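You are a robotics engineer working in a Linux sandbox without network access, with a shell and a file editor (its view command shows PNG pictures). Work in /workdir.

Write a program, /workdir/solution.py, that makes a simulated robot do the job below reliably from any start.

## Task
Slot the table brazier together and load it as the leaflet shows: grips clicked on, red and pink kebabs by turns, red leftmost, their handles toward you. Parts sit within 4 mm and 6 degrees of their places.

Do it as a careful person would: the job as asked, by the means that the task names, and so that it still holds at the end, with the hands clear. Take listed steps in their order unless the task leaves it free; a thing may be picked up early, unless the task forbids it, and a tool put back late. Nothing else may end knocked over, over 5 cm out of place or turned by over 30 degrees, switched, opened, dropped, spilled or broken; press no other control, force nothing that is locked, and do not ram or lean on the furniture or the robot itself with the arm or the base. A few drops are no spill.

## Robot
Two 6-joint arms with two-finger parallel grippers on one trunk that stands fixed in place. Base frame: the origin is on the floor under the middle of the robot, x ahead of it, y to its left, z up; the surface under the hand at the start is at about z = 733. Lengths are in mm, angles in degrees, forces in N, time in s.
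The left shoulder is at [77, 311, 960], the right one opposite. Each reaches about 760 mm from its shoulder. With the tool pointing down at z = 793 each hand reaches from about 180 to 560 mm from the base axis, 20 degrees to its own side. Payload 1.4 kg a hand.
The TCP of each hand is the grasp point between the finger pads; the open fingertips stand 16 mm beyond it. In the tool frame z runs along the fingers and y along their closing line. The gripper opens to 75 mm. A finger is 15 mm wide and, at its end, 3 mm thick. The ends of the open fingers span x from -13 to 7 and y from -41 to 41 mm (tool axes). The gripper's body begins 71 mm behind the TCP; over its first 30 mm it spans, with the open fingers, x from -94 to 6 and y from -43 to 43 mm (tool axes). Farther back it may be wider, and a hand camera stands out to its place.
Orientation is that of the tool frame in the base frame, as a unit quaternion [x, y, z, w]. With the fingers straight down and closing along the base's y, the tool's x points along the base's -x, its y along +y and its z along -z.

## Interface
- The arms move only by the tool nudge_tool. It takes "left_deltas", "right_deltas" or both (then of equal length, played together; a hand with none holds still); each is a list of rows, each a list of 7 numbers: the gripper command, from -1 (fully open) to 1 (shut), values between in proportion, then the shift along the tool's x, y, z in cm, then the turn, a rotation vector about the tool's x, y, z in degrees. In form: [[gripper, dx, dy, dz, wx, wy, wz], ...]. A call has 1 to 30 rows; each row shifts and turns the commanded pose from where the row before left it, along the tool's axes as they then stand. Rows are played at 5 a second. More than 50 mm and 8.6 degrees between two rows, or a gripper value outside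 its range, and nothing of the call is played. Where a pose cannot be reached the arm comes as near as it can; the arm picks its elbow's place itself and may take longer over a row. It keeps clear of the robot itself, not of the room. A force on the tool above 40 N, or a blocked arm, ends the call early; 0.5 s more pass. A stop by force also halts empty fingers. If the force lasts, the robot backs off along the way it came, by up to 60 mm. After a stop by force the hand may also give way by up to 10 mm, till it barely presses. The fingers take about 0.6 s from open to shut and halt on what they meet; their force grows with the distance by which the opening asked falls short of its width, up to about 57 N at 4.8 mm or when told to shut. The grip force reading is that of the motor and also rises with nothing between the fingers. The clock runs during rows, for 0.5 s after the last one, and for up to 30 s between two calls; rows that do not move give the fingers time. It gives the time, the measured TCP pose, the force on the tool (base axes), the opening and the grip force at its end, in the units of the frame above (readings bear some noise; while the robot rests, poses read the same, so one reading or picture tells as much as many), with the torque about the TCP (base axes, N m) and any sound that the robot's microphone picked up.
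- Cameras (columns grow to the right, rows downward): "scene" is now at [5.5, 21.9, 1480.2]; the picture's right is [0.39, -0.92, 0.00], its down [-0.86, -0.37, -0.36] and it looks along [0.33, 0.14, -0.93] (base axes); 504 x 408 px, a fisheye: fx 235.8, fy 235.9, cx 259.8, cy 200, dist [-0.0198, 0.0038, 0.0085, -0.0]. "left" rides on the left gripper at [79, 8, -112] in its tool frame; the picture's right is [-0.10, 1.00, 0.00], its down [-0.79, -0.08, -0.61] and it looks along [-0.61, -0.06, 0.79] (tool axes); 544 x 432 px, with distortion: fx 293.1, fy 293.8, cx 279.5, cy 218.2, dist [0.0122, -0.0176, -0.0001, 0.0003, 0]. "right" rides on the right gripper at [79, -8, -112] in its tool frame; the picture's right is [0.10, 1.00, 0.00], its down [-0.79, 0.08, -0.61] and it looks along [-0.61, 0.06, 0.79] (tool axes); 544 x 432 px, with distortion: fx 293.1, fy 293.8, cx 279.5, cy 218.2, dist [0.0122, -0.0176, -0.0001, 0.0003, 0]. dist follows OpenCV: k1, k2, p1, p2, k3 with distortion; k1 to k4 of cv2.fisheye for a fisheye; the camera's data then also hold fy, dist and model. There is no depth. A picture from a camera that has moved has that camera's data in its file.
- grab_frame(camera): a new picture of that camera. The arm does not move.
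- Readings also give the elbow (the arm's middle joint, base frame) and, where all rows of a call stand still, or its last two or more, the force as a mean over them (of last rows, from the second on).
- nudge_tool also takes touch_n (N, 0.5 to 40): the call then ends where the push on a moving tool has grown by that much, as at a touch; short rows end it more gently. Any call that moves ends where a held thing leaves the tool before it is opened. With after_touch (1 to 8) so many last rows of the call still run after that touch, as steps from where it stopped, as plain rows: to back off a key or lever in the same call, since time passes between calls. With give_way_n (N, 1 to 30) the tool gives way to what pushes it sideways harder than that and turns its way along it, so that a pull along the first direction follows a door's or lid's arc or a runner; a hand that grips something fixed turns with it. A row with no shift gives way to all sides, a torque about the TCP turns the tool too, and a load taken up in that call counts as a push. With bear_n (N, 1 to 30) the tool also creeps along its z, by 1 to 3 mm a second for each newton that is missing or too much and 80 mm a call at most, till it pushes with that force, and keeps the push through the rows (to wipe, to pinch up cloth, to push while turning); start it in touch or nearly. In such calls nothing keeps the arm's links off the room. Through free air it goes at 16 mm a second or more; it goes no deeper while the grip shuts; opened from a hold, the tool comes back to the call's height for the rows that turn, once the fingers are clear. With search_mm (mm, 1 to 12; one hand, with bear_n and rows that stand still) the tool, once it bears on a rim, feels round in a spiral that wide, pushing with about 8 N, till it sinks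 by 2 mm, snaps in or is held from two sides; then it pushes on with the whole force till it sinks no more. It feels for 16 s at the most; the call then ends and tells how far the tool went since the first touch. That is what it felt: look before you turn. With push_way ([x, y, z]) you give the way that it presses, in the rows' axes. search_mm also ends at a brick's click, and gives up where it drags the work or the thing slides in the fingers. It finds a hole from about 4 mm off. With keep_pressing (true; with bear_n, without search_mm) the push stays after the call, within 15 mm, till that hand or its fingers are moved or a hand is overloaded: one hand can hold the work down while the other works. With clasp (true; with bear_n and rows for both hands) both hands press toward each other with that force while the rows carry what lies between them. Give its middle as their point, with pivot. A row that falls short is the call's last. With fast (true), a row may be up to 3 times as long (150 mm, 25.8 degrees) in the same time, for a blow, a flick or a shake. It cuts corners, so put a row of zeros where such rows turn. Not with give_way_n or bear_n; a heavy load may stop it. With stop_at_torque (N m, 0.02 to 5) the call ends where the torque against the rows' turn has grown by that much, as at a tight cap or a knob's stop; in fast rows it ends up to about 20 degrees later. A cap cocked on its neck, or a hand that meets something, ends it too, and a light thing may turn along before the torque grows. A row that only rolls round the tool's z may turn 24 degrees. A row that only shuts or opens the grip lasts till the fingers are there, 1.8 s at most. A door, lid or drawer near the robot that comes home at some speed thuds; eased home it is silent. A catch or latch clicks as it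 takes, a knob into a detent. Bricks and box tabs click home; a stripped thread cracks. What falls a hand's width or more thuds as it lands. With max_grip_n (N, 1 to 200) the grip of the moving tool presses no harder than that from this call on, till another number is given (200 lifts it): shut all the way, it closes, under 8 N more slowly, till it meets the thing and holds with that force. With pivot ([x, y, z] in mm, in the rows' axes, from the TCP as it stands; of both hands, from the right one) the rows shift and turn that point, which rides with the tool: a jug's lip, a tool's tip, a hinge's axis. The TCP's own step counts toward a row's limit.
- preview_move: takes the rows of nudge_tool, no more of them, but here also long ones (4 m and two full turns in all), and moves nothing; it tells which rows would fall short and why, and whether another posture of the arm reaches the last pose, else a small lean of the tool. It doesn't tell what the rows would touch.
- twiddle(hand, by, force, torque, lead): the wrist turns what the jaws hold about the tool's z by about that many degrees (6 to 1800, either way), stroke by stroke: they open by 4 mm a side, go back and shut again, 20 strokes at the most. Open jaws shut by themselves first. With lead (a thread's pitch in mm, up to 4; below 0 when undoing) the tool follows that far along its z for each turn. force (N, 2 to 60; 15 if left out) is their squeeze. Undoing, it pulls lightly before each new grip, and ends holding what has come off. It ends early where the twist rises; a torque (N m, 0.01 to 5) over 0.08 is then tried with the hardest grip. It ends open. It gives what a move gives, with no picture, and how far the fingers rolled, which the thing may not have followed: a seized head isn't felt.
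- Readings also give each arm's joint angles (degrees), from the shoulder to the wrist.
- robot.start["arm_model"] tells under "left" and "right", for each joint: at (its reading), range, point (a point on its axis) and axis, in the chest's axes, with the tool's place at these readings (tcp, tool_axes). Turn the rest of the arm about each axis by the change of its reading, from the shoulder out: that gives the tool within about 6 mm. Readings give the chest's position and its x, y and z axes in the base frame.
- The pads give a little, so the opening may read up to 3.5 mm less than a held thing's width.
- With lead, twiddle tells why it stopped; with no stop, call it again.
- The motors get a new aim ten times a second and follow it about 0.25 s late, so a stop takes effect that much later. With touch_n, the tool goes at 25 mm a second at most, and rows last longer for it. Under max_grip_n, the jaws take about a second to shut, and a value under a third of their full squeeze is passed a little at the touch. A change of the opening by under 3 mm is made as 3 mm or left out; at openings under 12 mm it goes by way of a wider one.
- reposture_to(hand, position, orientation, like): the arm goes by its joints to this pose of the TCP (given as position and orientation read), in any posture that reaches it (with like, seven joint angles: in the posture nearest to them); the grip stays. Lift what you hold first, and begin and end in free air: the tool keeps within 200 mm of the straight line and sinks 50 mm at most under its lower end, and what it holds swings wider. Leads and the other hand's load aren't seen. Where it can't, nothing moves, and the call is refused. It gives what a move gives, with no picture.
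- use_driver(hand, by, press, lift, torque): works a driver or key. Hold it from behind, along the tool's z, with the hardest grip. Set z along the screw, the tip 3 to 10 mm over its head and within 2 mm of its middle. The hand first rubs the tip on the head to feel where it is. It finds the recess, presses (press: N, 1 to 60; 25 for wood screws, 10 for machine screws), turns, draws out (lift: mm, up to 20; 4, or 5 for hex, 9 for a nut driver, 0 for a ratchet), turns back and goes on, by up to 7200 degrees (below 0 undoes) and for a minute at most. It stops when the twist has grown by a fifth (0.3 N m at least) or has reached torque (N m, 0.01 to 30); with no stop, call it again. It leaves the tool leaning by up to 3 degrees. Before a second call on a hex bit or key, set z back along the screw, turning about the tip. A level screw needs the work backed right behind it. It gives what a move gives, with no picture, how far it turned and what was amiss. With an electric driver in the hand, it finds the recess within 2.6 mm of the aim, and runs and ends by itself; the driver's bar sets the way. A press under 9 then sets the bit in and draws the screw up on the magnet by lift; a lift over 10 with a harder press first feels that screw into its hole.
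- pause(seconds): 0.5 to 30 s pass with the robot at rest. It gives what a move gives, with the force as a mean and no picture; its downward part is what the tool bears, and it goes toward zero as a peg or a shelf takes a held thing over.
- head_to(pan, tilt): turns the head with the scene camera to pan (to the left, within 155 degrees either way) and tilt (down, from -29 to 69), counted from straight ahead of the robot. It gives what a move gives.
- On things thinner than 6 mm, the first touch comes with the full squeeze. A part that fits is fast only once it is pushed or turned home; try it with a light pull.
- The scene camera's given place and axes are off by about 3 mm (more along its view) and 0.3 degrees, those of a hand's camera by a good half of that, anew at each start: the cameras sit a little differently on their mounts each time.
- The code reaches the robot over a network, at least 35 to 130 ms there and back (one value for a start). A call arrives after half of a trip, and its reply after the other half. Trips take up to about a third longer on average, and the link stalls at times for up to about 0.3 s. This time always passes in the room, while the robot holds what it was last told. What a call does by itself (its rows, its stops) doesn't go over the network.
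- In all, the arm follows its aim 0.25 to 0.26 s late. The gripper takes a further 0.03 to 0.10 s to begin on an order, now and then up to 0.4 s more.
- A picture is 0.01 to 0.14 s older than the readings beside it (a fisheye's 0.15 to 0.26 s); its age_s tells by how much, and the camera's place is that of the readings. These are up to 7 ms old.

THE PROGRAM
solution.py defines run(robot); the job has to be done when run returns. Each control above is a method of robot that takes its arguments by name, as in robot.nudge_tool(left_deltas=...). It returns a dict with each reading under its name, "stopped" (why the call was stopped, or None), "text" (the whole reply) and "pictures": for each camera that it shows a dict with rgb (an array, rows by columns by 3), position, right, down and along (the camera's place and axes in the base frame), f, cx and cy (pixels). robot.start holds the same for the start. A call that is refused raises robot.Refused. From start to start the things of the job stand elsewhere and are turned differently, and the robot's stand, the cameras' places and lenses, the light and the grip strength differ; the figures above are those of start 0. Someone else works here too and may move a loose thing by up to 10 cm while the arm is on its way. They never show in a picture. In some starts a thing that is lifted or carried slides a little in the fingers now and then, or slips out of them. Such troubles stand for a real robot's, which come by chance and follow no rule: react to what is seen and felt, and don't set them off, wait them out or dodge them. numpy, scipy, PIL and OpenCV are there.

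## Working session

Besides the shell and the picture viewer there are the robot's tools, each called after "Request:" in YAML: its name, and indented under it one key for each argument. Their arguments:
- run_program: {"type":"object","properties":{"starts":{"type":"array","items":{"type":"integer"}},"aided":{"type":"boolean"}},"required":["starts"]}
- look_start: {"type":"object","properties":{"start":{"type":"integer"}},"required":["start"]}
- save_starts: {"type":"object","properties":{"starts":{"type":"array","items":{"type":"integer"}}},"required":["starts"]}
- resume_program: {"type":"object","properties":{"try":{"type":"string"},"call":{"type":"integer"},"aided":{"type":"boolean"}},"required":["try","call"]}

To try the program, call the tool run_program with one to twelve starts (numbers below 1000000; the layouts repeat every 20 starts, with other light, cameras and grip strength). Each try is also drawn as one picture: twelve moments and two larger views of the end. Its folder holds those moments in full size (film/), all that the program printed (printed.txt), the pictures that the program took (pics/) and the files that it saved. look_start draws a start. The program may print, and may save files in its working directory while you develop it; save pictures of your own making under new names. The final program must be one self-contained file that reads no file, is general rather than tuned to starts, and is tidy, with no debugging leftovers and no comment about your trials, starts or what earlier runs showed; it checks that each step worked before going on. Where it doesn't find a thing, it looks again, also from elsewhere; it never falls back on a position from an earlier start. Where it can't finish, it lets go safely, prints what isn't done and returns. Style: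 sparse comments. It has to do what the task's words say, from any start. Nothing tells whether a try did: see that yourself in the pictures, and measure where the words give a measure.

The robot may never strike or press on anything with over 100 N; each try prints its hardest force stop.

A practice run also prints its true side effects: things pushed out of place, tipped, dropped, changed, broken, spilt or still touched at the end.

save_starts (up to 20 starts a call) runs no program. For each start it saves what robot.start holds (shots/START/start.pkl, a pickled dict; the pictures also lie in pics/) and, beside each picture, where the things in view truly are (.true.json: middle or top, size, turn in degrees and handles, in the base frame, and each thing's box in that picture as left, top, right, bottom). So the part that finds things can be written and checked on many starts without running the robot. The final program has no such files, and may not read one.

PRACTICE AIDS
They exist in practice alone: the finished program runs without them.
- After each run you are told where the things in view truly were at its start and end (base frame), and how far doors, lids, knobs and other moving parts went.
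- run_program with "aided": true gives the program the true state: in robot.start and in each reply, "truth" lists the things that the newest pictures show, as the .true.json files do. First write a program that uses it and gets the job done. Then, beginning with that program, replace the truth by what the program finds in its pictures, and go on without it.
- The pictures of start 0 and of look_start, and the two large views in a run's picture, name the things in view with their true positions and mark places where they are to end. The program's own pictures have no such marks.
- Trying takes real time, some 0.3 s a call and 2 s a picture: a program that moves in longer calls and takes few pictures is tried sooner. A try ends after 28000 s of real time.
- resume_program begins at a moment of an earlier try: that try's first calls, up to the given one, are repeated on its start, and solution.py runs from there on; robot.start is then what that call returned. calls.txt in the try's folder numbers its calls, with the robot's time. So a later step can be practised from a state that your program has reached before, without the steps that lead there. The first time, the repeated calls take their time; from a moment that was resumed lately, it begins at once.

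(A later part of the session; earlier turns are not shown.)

```bash
cd /workdir; cat src/j_job.py
```

```text
from i_handling import *  # DEV


# ---------------------------------------------------------------- job

def stage(kind, spots, rise, entry, play, turns=(0, 180), snap=0.0, on=None):
    """One picture of the leaflet. The spots are in the frame of the base, whose x points to the robot's left.
    A part comes in from `rise` above its spot, meets its guides at `entry` and is left with some `play`."""
    return SimpleNamespace(**locals())


def notches(xs):
    return [shift(x, 0, FLOOR + SIDE_RISE + NOTCH + 1) @ turn("z", -90) for x in xs]


STAGES = [
    stage("end_plate", [shift(x, 0, FLOOR) @ turn("z", 90) for x in (END_X, -END_X)], 55, 20,
          (0.6, 0.5, 0.6, 1, 0.2, 0.3)),
    stage("side_plate", [shift(0, y, FLOOR + SIDE_RISE) for y in (SIDE_Y, -SIDE_Y)], 88, 65,
          (0.7, 0.7, 0.6, 1, 0.2, 0.3)),
    stage("grate", [shift(0, 0, FLOOR + LEDGE)], 100, 70, (9, 9, 0.6, 0.2, 0.2, 9)),
    stage("briquette", [shift(x, 0, FLOOR + LEDGE + 19.6) for x in (68, -68)], 90, 8, (9, 9, 0.7, 2, 0.5, 9)),
    stage("grip", [shift(x, 0, FLOOR + TAB_TOP - 16) @ turn("z", 90) for x in (END_X, -END_X)], 50, 16,
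          (1, 0.5, 1, 1, 1, 1), snap=5, on="end_plate"),
    stage("red_kebab", notches(NOTCHES[::-2]), 45, 8, (9, 1, 0.7, 3, 0.5, 0.7), (0,)),
    stage("pink_kebab", notches(NOTCHES[-2::-2]), 45, 8, (9, 1, 0.7, 3, 0.5, 0.7), (0,))]
PASSING, GIVE_UP = 6.0, 7
SMALL = ("briquette", "grip")
TROUBLES = (Setback, ArithmeticError, LookupError, ValueError)


def by_air(kind, g):
    """Whether a thing held in this grasp goes straight to the other hand, rather than by way of the table."""
    return "plate" in kind or g.style == "ends"


def reach_cost(belief, bases):
    """How awkward the hardest seats are for each pose of the base, by grasps in which their parts can come."""
    bases, total = bases @ turn("z", 180 * (heading(bases) < 0)), 0
    for stage, spot in ((STAGES[1], 1), (STAGES[2], 0), (STAGES[5], 0), (STAGES[6], 0)):
        choices, names, best = grasps(stage.kind), belief.named(stage.kind), 8
        choices = choices[choices.cost == 0]
        for hand, angle in itertools.product(HANDS, stage.turns):
            picks = np.min([rate(belief, hand, name, belief.pose(name), choices, least=4) for name in names]
                           + [np.full(len(choices), 1 if stage.kind == "side_plate" or not names else np.inf)], 0)
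            tools = (bases @ stage.spots[spot] @ turn("z", angle))[:, None] @ choices.pose[np.isfinite(picks)]
            costs = awkwardness(belief, hand, tools, shift(z=stage.rise) @ tools, 4) + (hand == "right") * (spot == 1)
            best = np.minimum(best, costs.min(1, initial=8))
        total = total + best ** 3
    return np.cbrt(total)


def floor_room(belief, names, points):
    """Distance of points on the table from the footprints of the named things."""
    free = np.ones((800, 500), np.uint8)
    for name in names:
        for corners, _ in belief.shape(name).solids:
            pixels = carry(belief.pose(name), corners)[:, :2] / 2 + (0, 400)
            cv2.fillConvexPoly(free, cv2.convexHull(pixels.round().astype(np.int32)), 0)
    signed = cv2.distanceTransform(free, cv2.DIST_L2, 5) - cv2.distanceTransform(1 - free, cv2.DIST_L2, 5)
    return 2 * sample(signed, points[..., :2] / 2 + (0, 400))


def rim_room(belief, names, bases):
    """Room between the named things and the rim of the base, for each of its poses."""
    ring = np.array(rounded(150, 102.5, 10))
    rim = np.vstack([np.linspace(a, b, int(norm(a - b) / 14) + 1, False) for a, b in zip(ring, np.roll(ring, 1, 0))])
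    return floor_room(belief, names, carry(bases, np.c_[rim, np.zeros(len(rim))])).min(1)


def plan_slide(belief, leeway):
    """Poses that slide the base past its neighbours till it lies across, with all its seats in reach.
    Small things may be in the way, at a price."""
    start, small = belief.pose("base"), belief.named(*SMALL)
    askew = abs(wrap(heading(start) - 90, 180))
    if askew < 15.5 and reach_cost(belief, start[None])[0] < 2.8 + leeway:
        return []
    axes = span(120, 8), span(128, 8), span(110 if askew > 40 else 20 + 5 * round(askew / 5), 5)
    dx, dy, angle = grid(*axes)
    poses = shift(dx, dy) @ start @ turn("z", angle)
    room = rim_room(belief, set(belief.things) - {"base", *small}, poses)
    crowding = np.minimum(np.exp((14 - room) / 5), 1e4)
    spacing = np.array([rim_room(belief, [name], poses) for name in small]).reshape(-1, len(poses))
    hindrance = crowding + 5 * ramp(spacing, 18, 8).sum(0)
    index = np.arange(len(poses)).reshape([len(axis) for axis in axes])
    edges = []
    for step in list(itertools.product((-1, 0, 1), repeat=3))[14:]:
        a, b = (index[tuple(slice(max(s * k, 0), n + min(s * k, 0)) for k, n in zip(step, index.shape))].ravel()
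                for s in (1, -1))
        edges.append((norm(np.array(step) * (8, 8, 12)) * (1 + (hindrance[a] + hindrance[b]) / 4), a, b))
    weight, a, b = np.concatenate(edges, 1)
    graph = coo_matrix((weight, (a.astype(int), b.astype(int))), (len(poses),) * 2)
    cost, before = dijkstra(graph, False, len(poses) // 2, return_predecessors=True)
    askew = np.abs(wrap(heading(poses) - 90, 180))
    cost += np.where(askew < 14, 60 * crowding + 120 * ramp(spacing, 32, 20).sum(0) + 2 * askew, np.inf)
    cost += 5 * np.maximum(np.abs(poses[:, 0, 3] - 485) - 20, 0)
    goals = np.argsort(cost)[:600]
    route = [goals[np.argmin(cost[goals] + 20 * np.maximum(reach_cost(belief, poses[goals]), 2) ** 3)]]
    while before[route[-1]] >= 0:
        route.append(before[route[-1]])
    note("slide", poses[route[0]][:2, 3], heading(poses[route[0]]), room[route[::-1]].round(), reach_cost(belief, poses[route[:1]]))  # DEV
    return list(poses[route[-2::-1]])


def blockers(belief, route):
    """The small things that the base would brush on its route, or hem in at the end."""
    rooms = {name: rim_room(belief, [name], np.array(route)) for name in belief.named(*SMALL) * bool(route)}
    return [name for name, room in rooms.items() if room.min() < 8 or room[-1] < 20]


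class Job(Handler):
    """Works through the leaflet."""

    def __init__(self, robot):
        super().__init__(robot)
        self.setbacks, self.slides, self.route = 0, 0, []

    def slide_base(self, route):
        """Pinches the rim of the base and slides it along the first part of the route."""
        B, choices, route = self.belief, grasps("base"), route[:9]
        costs = np.array([[rate(B, hand, "base", T, choices) for T in [B.pose("base")] + route]
                          for hand in HANDS]).max(1) + choices.cost
        move = to_vector(inv(B.pose("base")) @ route[-1])
        push = unit(np.r_[move[:2], 130 * move[5] * DEG])
        costs += np.abs(130 * push[2] - choices.pose[:, 0, 3] * push[1] + choices.pose[:, 1, 3] * push[0]) / 50
        if not np.isfinite(costs.min()):
            if len(route) == 1:
                raise Setback("no hold on the base")
            return self.slide_base(route[:len(route) // 2])
        k, best = np.unravel_index(costs.argmin(), costs.shape)
        hand, g = HANDS[k], choices[best]
        self.seize(hand, "base", g)
        local = inv(B.pose("base")) @ B.pose(hand)
        try:
            for T in route:
                if self.glide(hand, T @ local, 45):
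                    raise Setback("the base is stuck")
            self.settle(hand, T @ local, 1.5, 5)
            note("slid", to_vector(inv(T) @ B.pose("base")), self.trim[hand])  # DEV
        finally:
            self.let_go(hand, "base")
            T = B.pose("base")
            B.put("base", "base", shift(*T[:2, 3], TABLE) @ turn("z", heading(T)), [5, 5, 0.4, 0.1, 0.1, 2.5])
        self.glide(hand, shift(z=60) @ B.pose(hand))
        self.confirm("base", hand, "scene")

    def places(self, stage):
        """The ways in which a part may sit in the first free spot of a stage."""
        facing = turn("z", 0 if heading(self.belief.pose("base")) > 0 else 180)
        taken = {place.spot: name for name, place in self.placed.items()}
        for k, spot in enumerate(stage.spots):
            if (stage.kind, k) not in taken:
                on = taken.get((stage.on, k), "base")
                pose = (facing if on == "base" else inv(self.placed[on].pose) @ facing) @ spot
                return [SimpleNamespace(stage=stage, on=on, pose=pose @ turn("z", angle), spot=(stage.kind, k))
                        for angle in stage.turns]
        return []

    def seat_costs(self, hand, name, places, choices, least=2.5):
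        B, costs = self.belief, np.full((len(places), len(choices)), np.inf)
        usable = np.isin(choices.style, ("flat", "edge", "askew"))
        held = choices[usable]
        held.pose = held.held
        for row, place in zip(costs, places * int(usable.any())):
            row[usable] = rate(B, hand, name, B.pose(place.on) @ place.pose, held, place.stage.rise, least)
        return costs

    def onward_costs(self, name, places):
        """For each hand and grasp: the cost of seating the thing, and of doing so or else passing it on."""
        choices = grasps(self.belief.things[name].kind)
        direct = {hand: self.seat_costs(hand, name, places, choices).min(0) for hand in HANDS}
        passed = {hand: np.where(choices.style == "flat", 2 * PASSING + direct[OTHER[hand]].min(), np.inf)
                  for hand in HANDS}
        return direct, {hand: np.where(choices.style == "askew", np.inf, np.minimum(direct[hand], passed[hand]))
                        + choices.cost for hand in HANDS}

    def pick_costs(self, hand, name, T):
        """The grasps on a thing at T, and their costs. After setbacks chance has a say, so that others get tried."""
        choices = grasps_at(hand, self.belief.things[name].kind, T)
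        chance = self.rng.uniform(0, 0.7 * self.setbacks, len(choices))
        return choices, rate(self.belief, hand, name, T, choices) + choices.cost + chance

    def choose(self, names, places):
        """The hand, thing and grasp that begin the easiest way to one of the places."""
        B, options, kind = self.belief, [], places[0].stage.kind
        direct, onward = self.onward_costs(names[0], places)
        for name, hand in itertools.product(names, HANDS):
            choices, first = self.pick_costs(hand, name, B.pose(name))
            first += burden(B, name, names)
            options += [(cost + seat, True, hand, name, g) for cost, seat, g in zip(first, direct[hand], choices)]
            options += [(cost + PASSING * (1 if by_air(kind, g) else 4), not by_air(kind, g), hand, name, g)
                        for cost, g in zip(first, choices)]
        best, choice = np.inf, None
        for cost, final, hand, name, g in sorted(options, key=lambda option: option[0]):
            if not final and cost + onward[OTHER[hand]].min() < best:
                cost += taking_costs(hand, g, inv(g.held), grasps(kind), onward[OTHER[hand]]).min()
            elif not final:
                continue
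            if cost < best:
                best, choice = cost, (hand, name, g)
        if choice is None:
            raise Setback(f"no way to take a {kind} to its place")
        note("choose", choice[:2], choice[2].style, to_vector(choice[2].pose), round(best, 1))  # DEV
        return choice

    def actual_grasp(self, hand, name):
        grasp = np.array([self.grasp[hand]], GRASP).view(np.recarray)
        grasp.held[0] = inv(self.belief.relative(name, hand)[0])
        return grasp

    def free_spots(self, hand, name, worth=lambda poses: 0):
        """Poses on free parts of the table in which the hand can leave the thing, the best first."""
        B, shape, g = self.belief, self.belief.shape(name), self.actual_grasp(hand, name)[0]
        rest = np.eye(4) if g.style == "flat" else self.origin[name]
        rest = shift(*-carry(rest, [shape.middle])[0]) @ rest
        x, y, angle = self.rng.uniform((B.front, -300, 0), (560, 480, 360), (20000, 3)).T
        poses = grounded(shape, shift(x, y) @ turn("z", angle) @ rest)
        points = carry(poses, shape.skin[::len(shape.skin) // 60 + 1])
        room = np.minimum(floor_room(B, set(B.things) - {name}, points), points[..., 0] - B.front + 8).min(1)
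        for T in self.route:
            room = np.minimum(room, inside(SHAPES["base"], carry(inv(T), points * (1, 1, 0) + (TABLE + 6) * UP)).min(1))
        poses = poses[room > (32 if KINDS[name] in SMALL else 14)]
        costs = awkwardness(B, hand, poses @ g.held, shift(z=60) @ poses @ g.held)
        poses, costs = poses[np.isfinite(costs)][:900], costs[np.isfinite(costs)][:900]
        if not len(poses):
            return []
        costs += worth(poses) + np.abs(poses[:, 1, 3]) / 150 + self.rng.uniform(0, 1, len(costs))
        roomy = (T for T in poses[np.argsort(costs)[:250]]
                 if clearance(B, hand, T @ g.held, g.opening, (name, OTHER[hand]), {}, sink=20) > 9)
        return list(itertools.islice(roomy, 30))

    def relay(self, hand, name, places):
        """Sets the thing down where either hand can take it anew and reach its place."""
        B, shape = self.belief, self.belief.shape(name)
        direct, onward = self.onward_costs(name, places)
        for h, (k, g) in itertools.product(HANDS, enumerate(grasps(KINDS[name]))):
            if by_air(KINDS[name], g):
                direct[h][k] = PASSING + taking_costs(h, g, inv(g.held), grasps(KINDS[name]), onward[OTHER[h]]).min()
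            direct[h][k] = min(direct[h][k], 40)

        def worth(poses):
            rests, best = np.array([settled(shape, T) for T in poses]), 99
            for h in HANDS:
                choices = grasps_at(h, KINDS[name], rests[0])
                usable = np.isfinite(choices.cost)
                tools = rests[:, None] @ choices.pose[usable]
                costs = awkwardness(B, h, tools, shift(z=50) @ tools) + (choices.cost + direct[h])[usable]
                best = np.minimum(best, costs.min(1))
            return best

        spots = self.free_spots(hand, name, worth)
        costs = [min((self.pick_costs(h, name, settled(shape, T))[1] + direct[h]).min() for h in HANDS) for T in spots]
        if not np.isfinite(costs).any():
            raise Setback(f"no spot to leave {name} for another grasp")
        note("relay", to_vector(spots[np.argmin(costs)]), np.round(costs[:8], 1), min(costs))  # DEV
        self.lower(hand, name, spots[np.argmin(costs + np.arange(len(costs)) / 20)])

    def carry_on(self, hand, name, due):
        """Seats the held thing or, if this grasp can't or its turn has not come, passes it on."""
        kind = KINDS[name]
        places = self.places(next(stage for stage in STAGES if stage.kind == kind))
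        costs = self.seat_costs(hand, name, places, self.actual_grasp(hand, name), 0)[:, 0]
        note("put", name, hand, places[0].spot, costs.round(1))  # DEV
        if kind == due.kind and np.isfinite(costs.min()):
            return self.put(hand, name, places[costs.argmin()])
        if kind == due.kind and by_air(kind, self.grasp[hand]):
            meeting = self.meeting(hand, name, grasps(kind), self.onward_costs(name, places)[1][OTHER[hand]])
            if meeting:
                return self.hand_over(hand, name, *meeting)
            self.setbacks += 1
        if "plate" in kind:
            return self.lower(hand, name, self.origin[name])
        return self.relay(hand, name, places)

    def clear_away(self, name):
        """Picks up a thing that is in the way of the base."""
        if KINDS[name] == "grip" and name not in self.inspected:
            self.inspect(name)
        options = [(cost, hand, g) for hand in HANDS for g, cost in zip(*self.pick_costs(hand, name, self.belief.pose(name)))]
        cost, hand, g = min(options, key=lambda option: option[0])
        if not np.isfinite(cost):
            raise Setback(f"no way to move {name} aside")
        self.pick(hand, name, g)

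    def at_hand(self, kind):
        """The parts of a kind that are still to be placed and whose poses are known well."""
        return [name for name in self.belief.named(kind) if name not in self.placed
                and (kind != "end_plate" or name in self.inspected)]

    def fetch(self, places):
        kind = places[0].stage.kind
        if not self.at_hand(kind):
            for name in set(self.belief.named(kind)) - set(self.placed):
                self.forget(name)
            self.search(kind)
        if not self.at_hand(kind):
            raise Setback(f"no {kind} found")
        for name in sorted(set(self.at_hand(kind)) - self.inspected) * (kind == "grip"):
            self.inspect(name)
        self.pick(*self.choose(self.at_hand(kind), places))

    def reopen(self):
        """Counts the parts that do not sit in their places as not placed."""
        for name, place in list(self.placed.items()):
            misfit = self.misfit(name, place) if name in self.belief.things else np.full(6, 99)
            if norm(misfit[:3]) > 3.2 or norm(misfit[3:]) > 5:
                print(f"{name} does not sit right")
                del self.placed[name]

    def check(self):
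        """Looks the finished brazier over from two sides."""
        B, shots = self.belief, []
        for name in self.placed:
            B.loosen(name, [0.7] * 6, shift(*centre(B, name)))
        points = carry(B.pose("base"), np.c_[rounded(140, 120, 40), [100] * 16])
        for _ in range(2):
            if self.glance(points, shots, (300, 400)):
                for name in B.named("grip", "red_kebab", "pink_kebab"):
                    found = track(B, self.view, name, self.slack(name))
                    note("check", name, round(found.seen), round(found.quality, 2), self.misfit(name, self.placed[name]))  # DEV
                    if found.seen > 15 and found.quality < 0.4:
                        raise Lost(name)
        self.reopen()

    def step(self):
        """Makes the next move. Returns whether the job is done."""
        B = self.belief
        if "base" not in B.things or not self.calibrated:
            self.search(*COUNTS)
            return False
        self.reopen()
        holding = [(hand, name) for hand in HANDS for name in B.held(hand)]
        if not holding:
            self.route = [] if self.placed else plan_slide(B, 1.0 * self.slides)
        due = next(filter(self.places, STAGES), None)
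        if holding:
            self.carry_on(*holding[0], due)
        elif blockers(B, self.route):
            self.clear_away(blockers(B, self.route)[0])
        elif self.route:
            self.slides += 1
            self.slide_base(self.route)
        elif due:
            self.fetch(self.places(due))
        else:
            self.check()
            return not any(map(self.places, STAGES))
        return False

    def back_off(self):
        """Ends all pressing, notes what has slipped away and lifts low hands clear."""
        B = self.belief
        for hand in HANDS:
            if B.pressing[hand]:
                self.bear(hand, 0.0)
            for name in [name for name in B.held(hand) if B.opening[hand] < max(1, self.grasp[hand].width - 8)]:
                print(f"{name} has slipped out of the fingers")
                self.forget(name)
                self.relax(hand)
            if not B.held(hand) and not self.asked[hand]:
                self.jaws(hand, B.opening[hand] + 16)
            if clearance(B, hand, B.pose(hand), ignore=[OTHER[hand]]) < 10:
                rising = shift(z=[50, 35, 20, 0]) @ B.pose(hand)
                self.glide(hand, rising[np.argmax(B.solve(hand, rising)[1] > 0)], 50)

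    def recover(self, setback):
        """Looks at everything anew, and more closely at a thing that was lost from sight."""
        B, name, shots = self.belief, getattr(setback, "name", None), []
        self.back_off()
        self.search()
        if name not in B.things:
            return
        if KINDS[name] == "grip":
            self.inspected.discard(name)
        parent = B.things[name].parent
        if parent in HANDS:
            B.loosen(name, [8, 1, 8, 3, 20, 3], B.pose(parent))
            return self.confirm(name, "scene", parent)
        for _ in range(2):
            if self.glance(carry(B.pose(name), B.shape(name).corners), shots, (250, 350)):
                found = track(B, self.view, name, ([10, 10, 6, 6, 6, 8], shift(*centre(B, name))))
                if shows(found) and found.quality > 0.65:
                    return
        if name != "base" or not self.placed:
            self.forget(name)

    def retire(self):
        """Sets down whatever is still held and takes the hands away."""
        B = self.belief
        for hand in HANDS:
            with contextlib.suppress(*TROUBLES):
                self.back_off()
            for name in B.held(hand):
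                spots = self.free_spots(hand, name)[:3]
                spots.insert(0 if "plate" in name else 3, self.origin[name])
                for T in spots:
                    with contextlib.suppress(*TROUBLES):
                        if B.held(hand):
                            self.lower(hand, name, T)
            with contextlib.suppress(*TROUBLES):
                self.park(hand)

    def work(self):
        setback, furthest = None, 0
        for _ in range(150):
            try:
                if setback:
                    self.recover(setback)
                setback = None
                if self.step():
                    break
            except TROUBLES as trouble:
                note(__import__("traceback").format_exc())  # DEV
                print(f"setback: {trouble}")
                setback, self.setbacks = trouble, self.setbacks + 1
                if self.setbacks > GIVE_UP:
                    break
            if len(self.placed) > furthest:
                furthest, self.setbacks = len(self.placed), 0
        self.retire()
        left = [name for name, kind in KINDS.items() if name not in self.placed and any(s.kind == kind for s in STAGES)]
        print("not done: " + ", ".join(left) if left else "the brazier is assembled and loaded")


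def run(robot):
    Job(robot).work()
```

```bash
cd /workdir; cat src/g_looking.py src/h_grasps.py
```

```text
from f_motion import *  # DEV
def note(*words): pass  # DEV


# ---------------------------------------------------------------- looking

LANDMARKS = ("base", "grate", "briquette", "end_plate", "side_plate", "grip", "tray", "red_kebab", "pink_kebab")


def centre(belief, name):
    return carry(belief.pose(name), [belief.shape(name).middle])[0]


def viewpoints(belief, hand, targets, distances, rng, count=500):
    """Random tool poses from which the hand's camera sees one of the points past the fingers."""
    targets = np.atleast_2d(targets)
    targets = targets[rng.integers(len(targets), size=count)]
    way = targets - shoulder(hand)
    joints = np.zeros((count, 6))
    joints[:, 0] = np.arctan2(way[:, 1], way[:, 0]) / DEG
    joints[:, 3:] = rng.uniform((25, -45, -105), (105, 45, 105), (count, 3))
    tools = forward(hand, joints)
    rays = unit(np.c_[rng.uniform(-0.38, -0.1, count), rng.uniform(-0.2, 0.2, count), np.ones(count)])
    seen = CAMERA_PLACE[hand] + rays * rng.uniform(*distances, (count, 1))
    tools[:, :3, 3] = targets - np.einsum("nij,nj->ni", tools[:, :3, :3], seen)
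    joints, spare = belief.solve(hand, tools)
    return joints[spare > 6]


def doubt_after(belief, view, names, H, root):
    """Log volume of the uncertainty of H x that a picture of these things would leave."""
    information = np.eye(root.shape[1])
    E = visible_edges(belief, view, names)
    if E is not None:
        J = np.einsum("nk,nkr->nr", E.across, linearise(belief, view, E, root)[1])
        information += (J.T * E.count * np.where(norm(E.contrast) > 0, 0.5, 0.15) / E.sigma ** 2) @ J
    A = H @ root
    return np.linalg.slogdet(A @ np.linalg.solve(information, A.T) + 0.04 * np.eye(len(H)))[1] / 2


class Watcher(Rig):
    """Keeps the belief true to the pictures."""

    def __init__(self, robot):
        super().__init__(robot)
        self.rng = np.random.default_rng(0)

    def slack(self, name):
        """How a thing may have moved unnoticed: in the fingers, in its seat or on the table."""
        parent = self.belief.things[name].parent
        if parent in HANDS:
            return [4, 0.5, 4, 1.5, 8, 1.5], self.belief.pose(parent)
        return ([2, 2, 3, 2, 2, 2] if parent else [6, 6, 0.3, 0.3, 0.3, 4]), shift(*centre(self.belief, name))

    def observe(self, camera, focus=(), extra=3):
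        """Takes a picture and fits the things in focus and a few others. Returns the fits by name."""
        self.view = self.picture(camera)
        B, view = self.belief, self.view
        if camera in HANDS and not B.held(camera) and B.spread(view.key, camera)[1] > 0.12:
            fit(B, view, [camera])
        names = B.named(*LANDMARKS)
        E = visible_edges(B, view, names)
        weight = np.zeros(len(names)) if E is None else np.bincount(
            E.owner, E.count * np.where(norm(E.contrast) > 0, 1, 0.3), len(names))
        others = [names[k] for k in np.argsort(-weight) if weight[k] > 6 and names[k] not in focus]
        anchors = [name for name in others if B.things[name].parent not in HANDS]
        if anchors and B.spread(view.key, anchors[0])[3:].max() > 1.0:
            fit(B, view, anchors[:6])
        fits = {name: track(B, view, name) for name in others[:extra]}
        fits.update({name: track(B, view, name, self.slack(name)) for name in focus})
        return fits

    def aim_camera(self, hand, targets, names, H, distances=(230, 330), margin=35.0, tries=14):
        """Takes the hand to where a picture of the named things tells most about H x."""
        B = self.belief
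        joints = viewpoints(B, hand, targets, distances, self.rng)[:90]
        if len(joints):
            joints = joints[clearance(B, hand, B.true_tool(hand, joints), reach=margin + 5) >= margin][:tries]
        variance, axes = np.linalg.eigh(B.P)
        root, here, costs = axes * np.sqrt(np.maximum(variance, 0)), B.joints[hand], []
        for candidate in joints:
            B.joints[hand] = candidate
            costs.append(doubt_after(B, self.lens[hand], names, H, root) + 0.25 * effort(hand, here, candidate))
        B.joints[hand] = here
        for k in np.argsort(costs)[:3]:
            if plan_path(B, hand, joints[k], 0.75 * margin) is not None:
                self.travel(hand, joints[k], 0.75 * margin)
                return True
        return False

    def calibrate(self, hand, views=6):
        """Learns how the arm's readings err, from views of the things on its side of the table."""
        B = self.belief
        names = B.named(*LANDMARKS)
        targets = [centre(B, n) for n in names if (centre(B, n)[1] - 30) * SIDE[hand] > -120]
        H = np.vstack([np.eye(len(B.x))[B.blocks[hand, part]] / np.c_[ARM_ERRORS[part]] * 6
                       for part in ("zero", "sag", "stand")])
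        for k in range(views):
            wary = B.spread(hand)[3:].max() > 1.0
            if self.aim_camera(hand, targets, names, H, (330, 400) if wary else (230, 340), 80 if wary else 45):
                self.observe(hand, extra=6)
        self.park(hand)


COUNTS = dict(leaflet=1, tray=1, base=1, grate=1, rack=1, side_plate=2, red_kebab=3, pink_kebab=3, briquette=2, grip=2,
              end_plate=2)
KINDS = {kind + (str(k + 1) if count > 1 else ""): kind for kind, count in COUNTS.items() for k in range(count)}
TALLEST = TABLE + 132


class Finder(Watcher):
    """Finds the things that the belief lacks."""

    def __init__(self, robot):
        super().__init__(robot)
        self.calibrated, self.inspected = set(), set()

    def missing(self, *kinds):
        return [name for name, kind in KINDS.items() if kind in kinds and name not in self.belief.things]

    def forget(self, name):
        self.belief.things.pop(name, None)
        self.inspected.discard(name)

    def overview(self, pan):
        self.take(self.robot.head_to(pan=pan, tilt=58))
        B = self.belief
        self.view = self.picture("scene")
        for name in B.named("base", "tray"):
            track(B, self.view, name, ([45, 45, 0.3, 0.2, 0.2, 10], shift(*centre(B, name))))
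        shot, spots = Snapshot(B, self.view), table_spots(150, TABLE)
        if not B.things:
            B.front = np.percentile(spots[shot.lookup(shot.like, spots, channel=WOOD) > 0.6, 0], 1) - 8
        for name in B.named("grate", "briquette", "grip", "red_kebab", "pink_kebab", "end_plate"):
            if B.things[name].parent is None and is_gone(B, shot, name):
                self.forget(name)
        note("fills", *FILLS); FILLS.clear()  # DEV
        return shot

    def glance(self, points, shots, distances):
        """Adds a picture of the points by a free hand, from a side that the earlier ones were not taken from."""
        B, options, target = self.belief, [], points.mean(0)
        seen = unit(np.array([B.mounts["scene"][:3, 3]] + [shot.pose[:3, 3] for shot in shots]) - target)
        for hand in [hand for hand in HANDS if not B.held(hand) and target[1] * SIDE[hand] > -150]:
            lens, joints = self.lens[hand], viewpoints(B, hand, target, distances, self.rng, 800)[:200]
            if len(joints):
                tools = B.true_tool(hand, joints)
                cameras = tools @ B.mounts[hand]
                uv = lens.project(carry(inv(cameras), points))
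                shown = (lens.inside(uv, 15) > sample(silhouette(B, lens, B.pose(lens.key), [hand], 8), uv)).mean(1)
                ways = unit(cameras[:, :3, 3] - target)
                novelty = np.minimum(np.arccos((ways @ seen.T).max(1)) / DEG, 25) - 60 * np.maximum(0.8 - ways[:, 2], 0)
                costs = 2 * effort(hand, B.joints[hand], joints) - novelty - 80 * shown - target[1] * SIDE[hand] / 10
                clear = clearance(B, hand, tools, ignore=[OTHER[hand]]) > 30
                options += [(cost, hand, j) for cost, j in zip(costs[clear], joints[clear])]
        for _, hand, joints in sorted(options, key=lambda option: option[0])[:5]:
            if not B.held(OTHER[hand]):
                self.park(OTHER[hand])
            if plan_path(B, hand, joints) is not None:
                self.travel(hand, joints)
                self.observe(hand, extra=4)
                shots.append(Snapshot(B, self.view))
                return True
        return False

    def spot_all(self, shot):
        for name, kind in KINDS.items():
            if name not in self.belief.things and kind != "end_plate":
                spot(self.belief, shot, name, "racked_sides" if kind == "rack" else kind, self.rng)

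    def find_end_plates(self, shots):
        """These may stand, lie or lean, also on one another; it takes several views to tell."""
        B, names = self.belief, self.missing("end_plate")
        spots = table_spots(B.front + 20, TABLE + 40)
        dark = shots[0].lookup(cv2.erode(shots[0].evidence(B), square(3)), spots, channel=DARK) > 0.5
        if dark.sum() < 15:
            dark = norm(spots - centre(B, "rack") - (130, 0, 0)) < 120
        for _ in range(4):
            self.glance(self.rng.choice(spots[dark], 60), shots, (300, 420))
        self.shots = shots  # DEV
        agreement = place_end_plates(B, shots, names, self.rng)
        note("end plates", agreement)  # DEV
        self.inspected |= {name for name in names if agreement[name] > 0.33}

    def inspect(self, name):
        """Settles from near whether a grip stands or lies, and which side its pocket is on."""
        B, shots = self.belief, []
        for _ in range(3):
            if not self.glance(carry(B.pose(name), B.shape(name).corners), shots, (190, 250)):
                break
            if len(shots) > 1 and settle_grip(B, shots, name):
                note("pocket", name, GRIPS)  # DEV
                return self.inspected.add(name)
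            note("unsure", name, GRIPS)  # DEV
        raise Lost(name)

    def search(self, *kinds):
        """Looks over the table by the head's camera, and for missing things of these kinds also by the hands'."""
        B, plain = self.belief, set(kinds) - {"end_plate"}
        B.floor = TALLEST
        try:
            for hand in HANDS:
                self.park(hand)
            for pan in (0, 25, -25):
                if pan == 0 or self.missing(*plain):
                    shots = [self.overview(pan)]
                    self.spot_all(shots[0])
            if "tray" in B.things and "rack" in B.things:
                B.fence = np.array([min(B.pose("tray")[1, 3] - 380, -600), B.pose("rack")[1, 3] + 450])
            for hand in sorted(set(HANDS) - self.calibrated, reverse=True):
                self.calibrate(hand)
                self.calibrated.add(hand)
            if self.missing(*kinds):
                self.shut_free_hands()
            for y, x in zip(*grid((330, 0, -330), (320, 600))):
                if self.missing(*plain) and self.glance(np.c_[circle(120, 12, x, y), [TABLE] * 12], shots, (360, 440)):
                    self.spot_all(shots.pop())
            if self.missing(*set(kinds) - plain):
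                self.find_end_plates(shots)
        finally:
            B.floor = TABLE

    def shut_free_hands(self):
        for hand in HANDS:
            if not self.belief.held(hand):
                self.jaws(hand, 4)
from g_looking import *  # DEV


# ---------------------------------------------------------------- grasps

X_AXIS, Y_AXIS = np.eye(3)[:2]
GRASP = np.dtype([("pose", float, (4, 4)), ("held", float, (4, 4)), ("cost", float), ("give", float), ("push", float),
                  ("lift", float), ("width", float), ("opening", float), ("force", float), ("style", "U5")])
TIP_GAP = 1.5


def span(limit, step):
    return np.arange(-limit, limit + 1, step)


def pinches(points, closing, leans, bite, width, opening, give=0.0, cost=0.0, force=200, style="flat", at=np.eye(4)):
    """Tool poses on a thing. The fingertips reach `bite` past a point, or up to `give` less where the table is in
    the way, and lean from the thing's upright about the closing line."""
    rows = []
    for (k, point), y, lean in itertools.product(enumerate(points), (closing, -closing), leans):
        T = at @ frame(np.cross(UP, y), y, -UP, point) @ turn("y", lean) @ shift(z=bite - 16)
        rows.append((T, T, cost + 0.5 * (k > 0), give, 0, 40, width, opening, force, style))
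    return rows


def ledge_pinches():
    """Pinches on the ledge of a fallen end plate. Taken askew, the plate turns square to the pads as it lifts."""
    rows = []
    for face, sign, skew, lean in itertools.product((1, -1), (1, -1), span(60, 5), span(45, 15)):
        y, z = sign * UP, -face * Y_AXIS
        square = frame(np.cross(y, z), y, z, (0, face * 9.5, LEDGE - 2))
        T = square @ turn("x", skew) @ turn("y", lean)
        width = 4 * np.cos(skew * DEG) + 12.5 * abs(np.sin(skew * DEG))
        opening = 2 * round(max(width + 9, 19) / 2)
        tips = np.array(list(itertools.product((-5.5, 6.5), (-opening / 2 - 3, opening / 2 + 3), (16,))))
        depth = ((face * carry(T, tips)[:, 1]).min() - 2) / -(face * T[1, 2])
        push = (opening - width) / 2 * abs(np.tan(skew * DEG)) + 2
        held = square @ turn("y", lean) @ shift(z=-10 - abs(skew) / 10)
        cost = 2 + (skew / 18) ** 2 + (lean / 40) ** 2
        rows.append((T @ shift(z=depth), held, cost, 0, push, 75, 4, opening, 200, "ledge"))
    return rows


def askew_pinches():
    """Pinches on the tab of an end plate that stands too far off for an upright hand."""
    rows = []
    for (square, *_), skew in itertools.product(pinches([(0, 0, 117)], Y_AXIS, span(30, 15), 8, 3, 24), (10, 17, 24)):
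        rows += [(square @ shift(z=8) @ turn("x", a) @ shift(z=-8), square, 2 + skew / 4, 0, 0, 50, 3, 24, 200, "askew")
                 for a in (skew, -skew)]
    return rows


GRASPS = dict(
    base=pinches([(x, y, 14) for x in (0, 60, -60) for y in (101, -101)], Y_AXIS, span(20, 10), 3, 3, 22)
    + pinches([(x, 0, 14) for x in (148.5, -148.5)], X_AXIS, span(20, 10), 3, 3, 22),
    end_plate=pinches([(0, 0, 96), (35, 0, 80), (-35, 0, 80)], Y_AXIS, span(50, 10), 8, 3, 24)
    + ledge_pinches() + askew_pinches(),
    side_plate=pinches([(0, 0, 55), (38, 0, 55), (-38, 0, 55)], Y_AXIS, span(54, 9), 10, 3, 22),
    grate=pinches([(0, 0, 19)], X_AXIS, span(32, 8), 8, 6, 28),
    briquette=[row for opening, cost in ((60, 0), (48, 0.8)) for row in pinches(
        [(0, 0, 0), (22, 0, 0), (-22, 0, 0)], Y_AXIS, span(60, 10), 3, 36, opening, 0, cost, 20, "edge")],
    grip=pinches([(0, 0, 16)], Y_AXIS, span(40, 10), 8, 13, 30)
    + [row for at in turn("x", [90, -90]) for row in
       pinches([(0, 0, 0)], X_AXIS, span(30, 10), 6, 60, 75, 5, style="ends", at=shift(z=10) @ at)
       + pinches([(0, 0, 0)], Y_AXIS, span(15, 15), 6, 26, 42, 5, style="width", at=shift(z=13) @ at)],
    red_kebab=pinches([(-112, 0, 0), (-125, 0, 0)], Y_AXIS, span(48, 8), 8, 15, 32, force=22),
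    # Mince dents under any grip that could hold the skewer level by its handle.
    pink_kebab=[row for roll in (0, 10, -10) for row in pinches(
        [(-20, 0, 0), (-41, 0, 0)], Y_AXIS, span(48, 8), 6, 23, 32, 0, abs(roll) / 10, 4, "edge", turn("x", roll))])


@functools.lru_cache
def sound_grasps(kind):
    choices = np.array(GRASPS[kind], GRASP).view(np.recarray)
    return choices[[inside(SHAPES[kind], carry(g.pose, hand_shape("left", g.opening).skin)).min() > 0.2 for g in choices]]


def grasps(kind):
    """The grasps in which the open hand keeps clear of the thing itself."""
    return sound_grasps(kind).copy()


def lowest(hand, tools, openings):
    """Height over the table of the open hand's lowest corner."""
    out = np.zeros(len(tools))
    for size in set(openings):
        out[openings == size] = carry(tools[openings == size], hand_shape(hand, size).corners)[..., 2].min(-1)
    return out - TABLE


def grasps_at(hand, kind, T):
    """The grasps that the table leaves on a thing at T."""
    choices = grasps(kind)
    tools = T @ choices.pose
    back = np.maximum(TIP_GAP - lowest(hand, tools, choices.opening), 0) / np.maximum(-tools[:, 2, 2], 1e-3)
    choices.cost += np.where((back <= choices.give) & (tools[:, 2, 2] < -0.3), 0.2 * back, np.inf)
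    choices.pose, choices.held = (poses @ shift(z=-np.minimum(back, choices.give)) for poses in (choices.pose, choices.held))
    return choices


def grounded(shape, T):
    return shift(z=TABLE - carry(T, shape.corners)[..., 2].min(-1)) @ T


def settled(shape, T):
    """The pose that a thing left nearly upright on the table rocks into."""
    return grounded(shape, shift(*T[:3, 3]) @ turn("z", heading(T)) if T[2, 2] > 0.9 else T)


def headroom(belief, name, T, tools):
    """The lift that brings the fingertips clear of the thing's top."""
    return carry(T, belief.shape(name).corners)[:, 2].max() - carry(tools, [(0, 0, 16)])[..., 0, 2] + 15


def awkwardness(belief, hand, tools, lifted, least=2.5):
    """Cost of working with the tool in these poses; infinite out of reach."""
    spare = np.minimum(belief.solve(hand, tools)[1], belief.solve(hand, lifted)[1])
    tilt = np.arccos(np.clip(-tools[..., 2, 2], -1, 1)) / DEG
    clear = body_room(carry(tools, [(86, 0, -119)]))[..., 0] > 12
    return np.where(clear & (spare > least), (tilt / 40) ** 2 + 8 / np.maximum(spare, 1), np.inf)


def rate(belief, hand, name, T, choices, rise=0.0, least=2.5):
    """Cost of each grasp while the thing is at T; infinite where it cannot be done."""
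    tools = T @ choices.pose
    lifted = shift(z=np.maximum(headroom(belief, name, T, tools), np.maximum(choices.lift, rise))) @ tools
    cost = awkwardness(belief, hand, tools @ shift(z=choices.push), lifted @ shift(z=choices.push), least)
    possible = np.isfinite(cost + choices.cost) & (lowest(hand, tools, choices.opening) > 0)
    cost[~possible] = np.inf
    for size in set(choices.opening[possible]):
        k = np.flatnonzero((choices.opening == size) & possible)
        room = clearance(belief, hand, np.array([tools[k], lifted[k]]), size, (name, OTHER[hand]), {}, 12, 12).min(0)
        cost[k] += np.where(room > least - 0.5, 0.2 * (12 - room), np.inf)
    return cost


def burden(belief, name, others):
    """Cost for other things that lie in the way of lifting this one."""
    lifted = carry(shift(z=np.arange(8, 60, 2.5)) @ belief.pose(name), belief.shape(name).skin)
    return min((distance_to(belief, set(others) - {name}, lifted, 5) < 0).sum() / 4, 20)


def taking_costs(giver, grasp, local, choices, costs):
    """Adds to the costs of the other hand's grasps for nearness to a hand that holds the thing at `local`."""
    costs = np.array(costs)
    for size in set(choices.opening[np.isfinite(costs)]):
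        k = np.flatnonzero((choices.opening == size) & np.isfinite(costs))
        tools = local @ choices.pose[k] @ shift(z=[[0], [-25], [-50]])
        points = carry(tools, hand_shape(OTHER[giver], size).skin)
        apart = np.min([inside(hand_shape(giver, w), points).min((0, 2)) for w in (grasp.width, grasp.opening)], 0)
        costs[k] += np.where(apart > 7.5, 30 / np.maximum(apart, 1), np.inf)
    return costs
```

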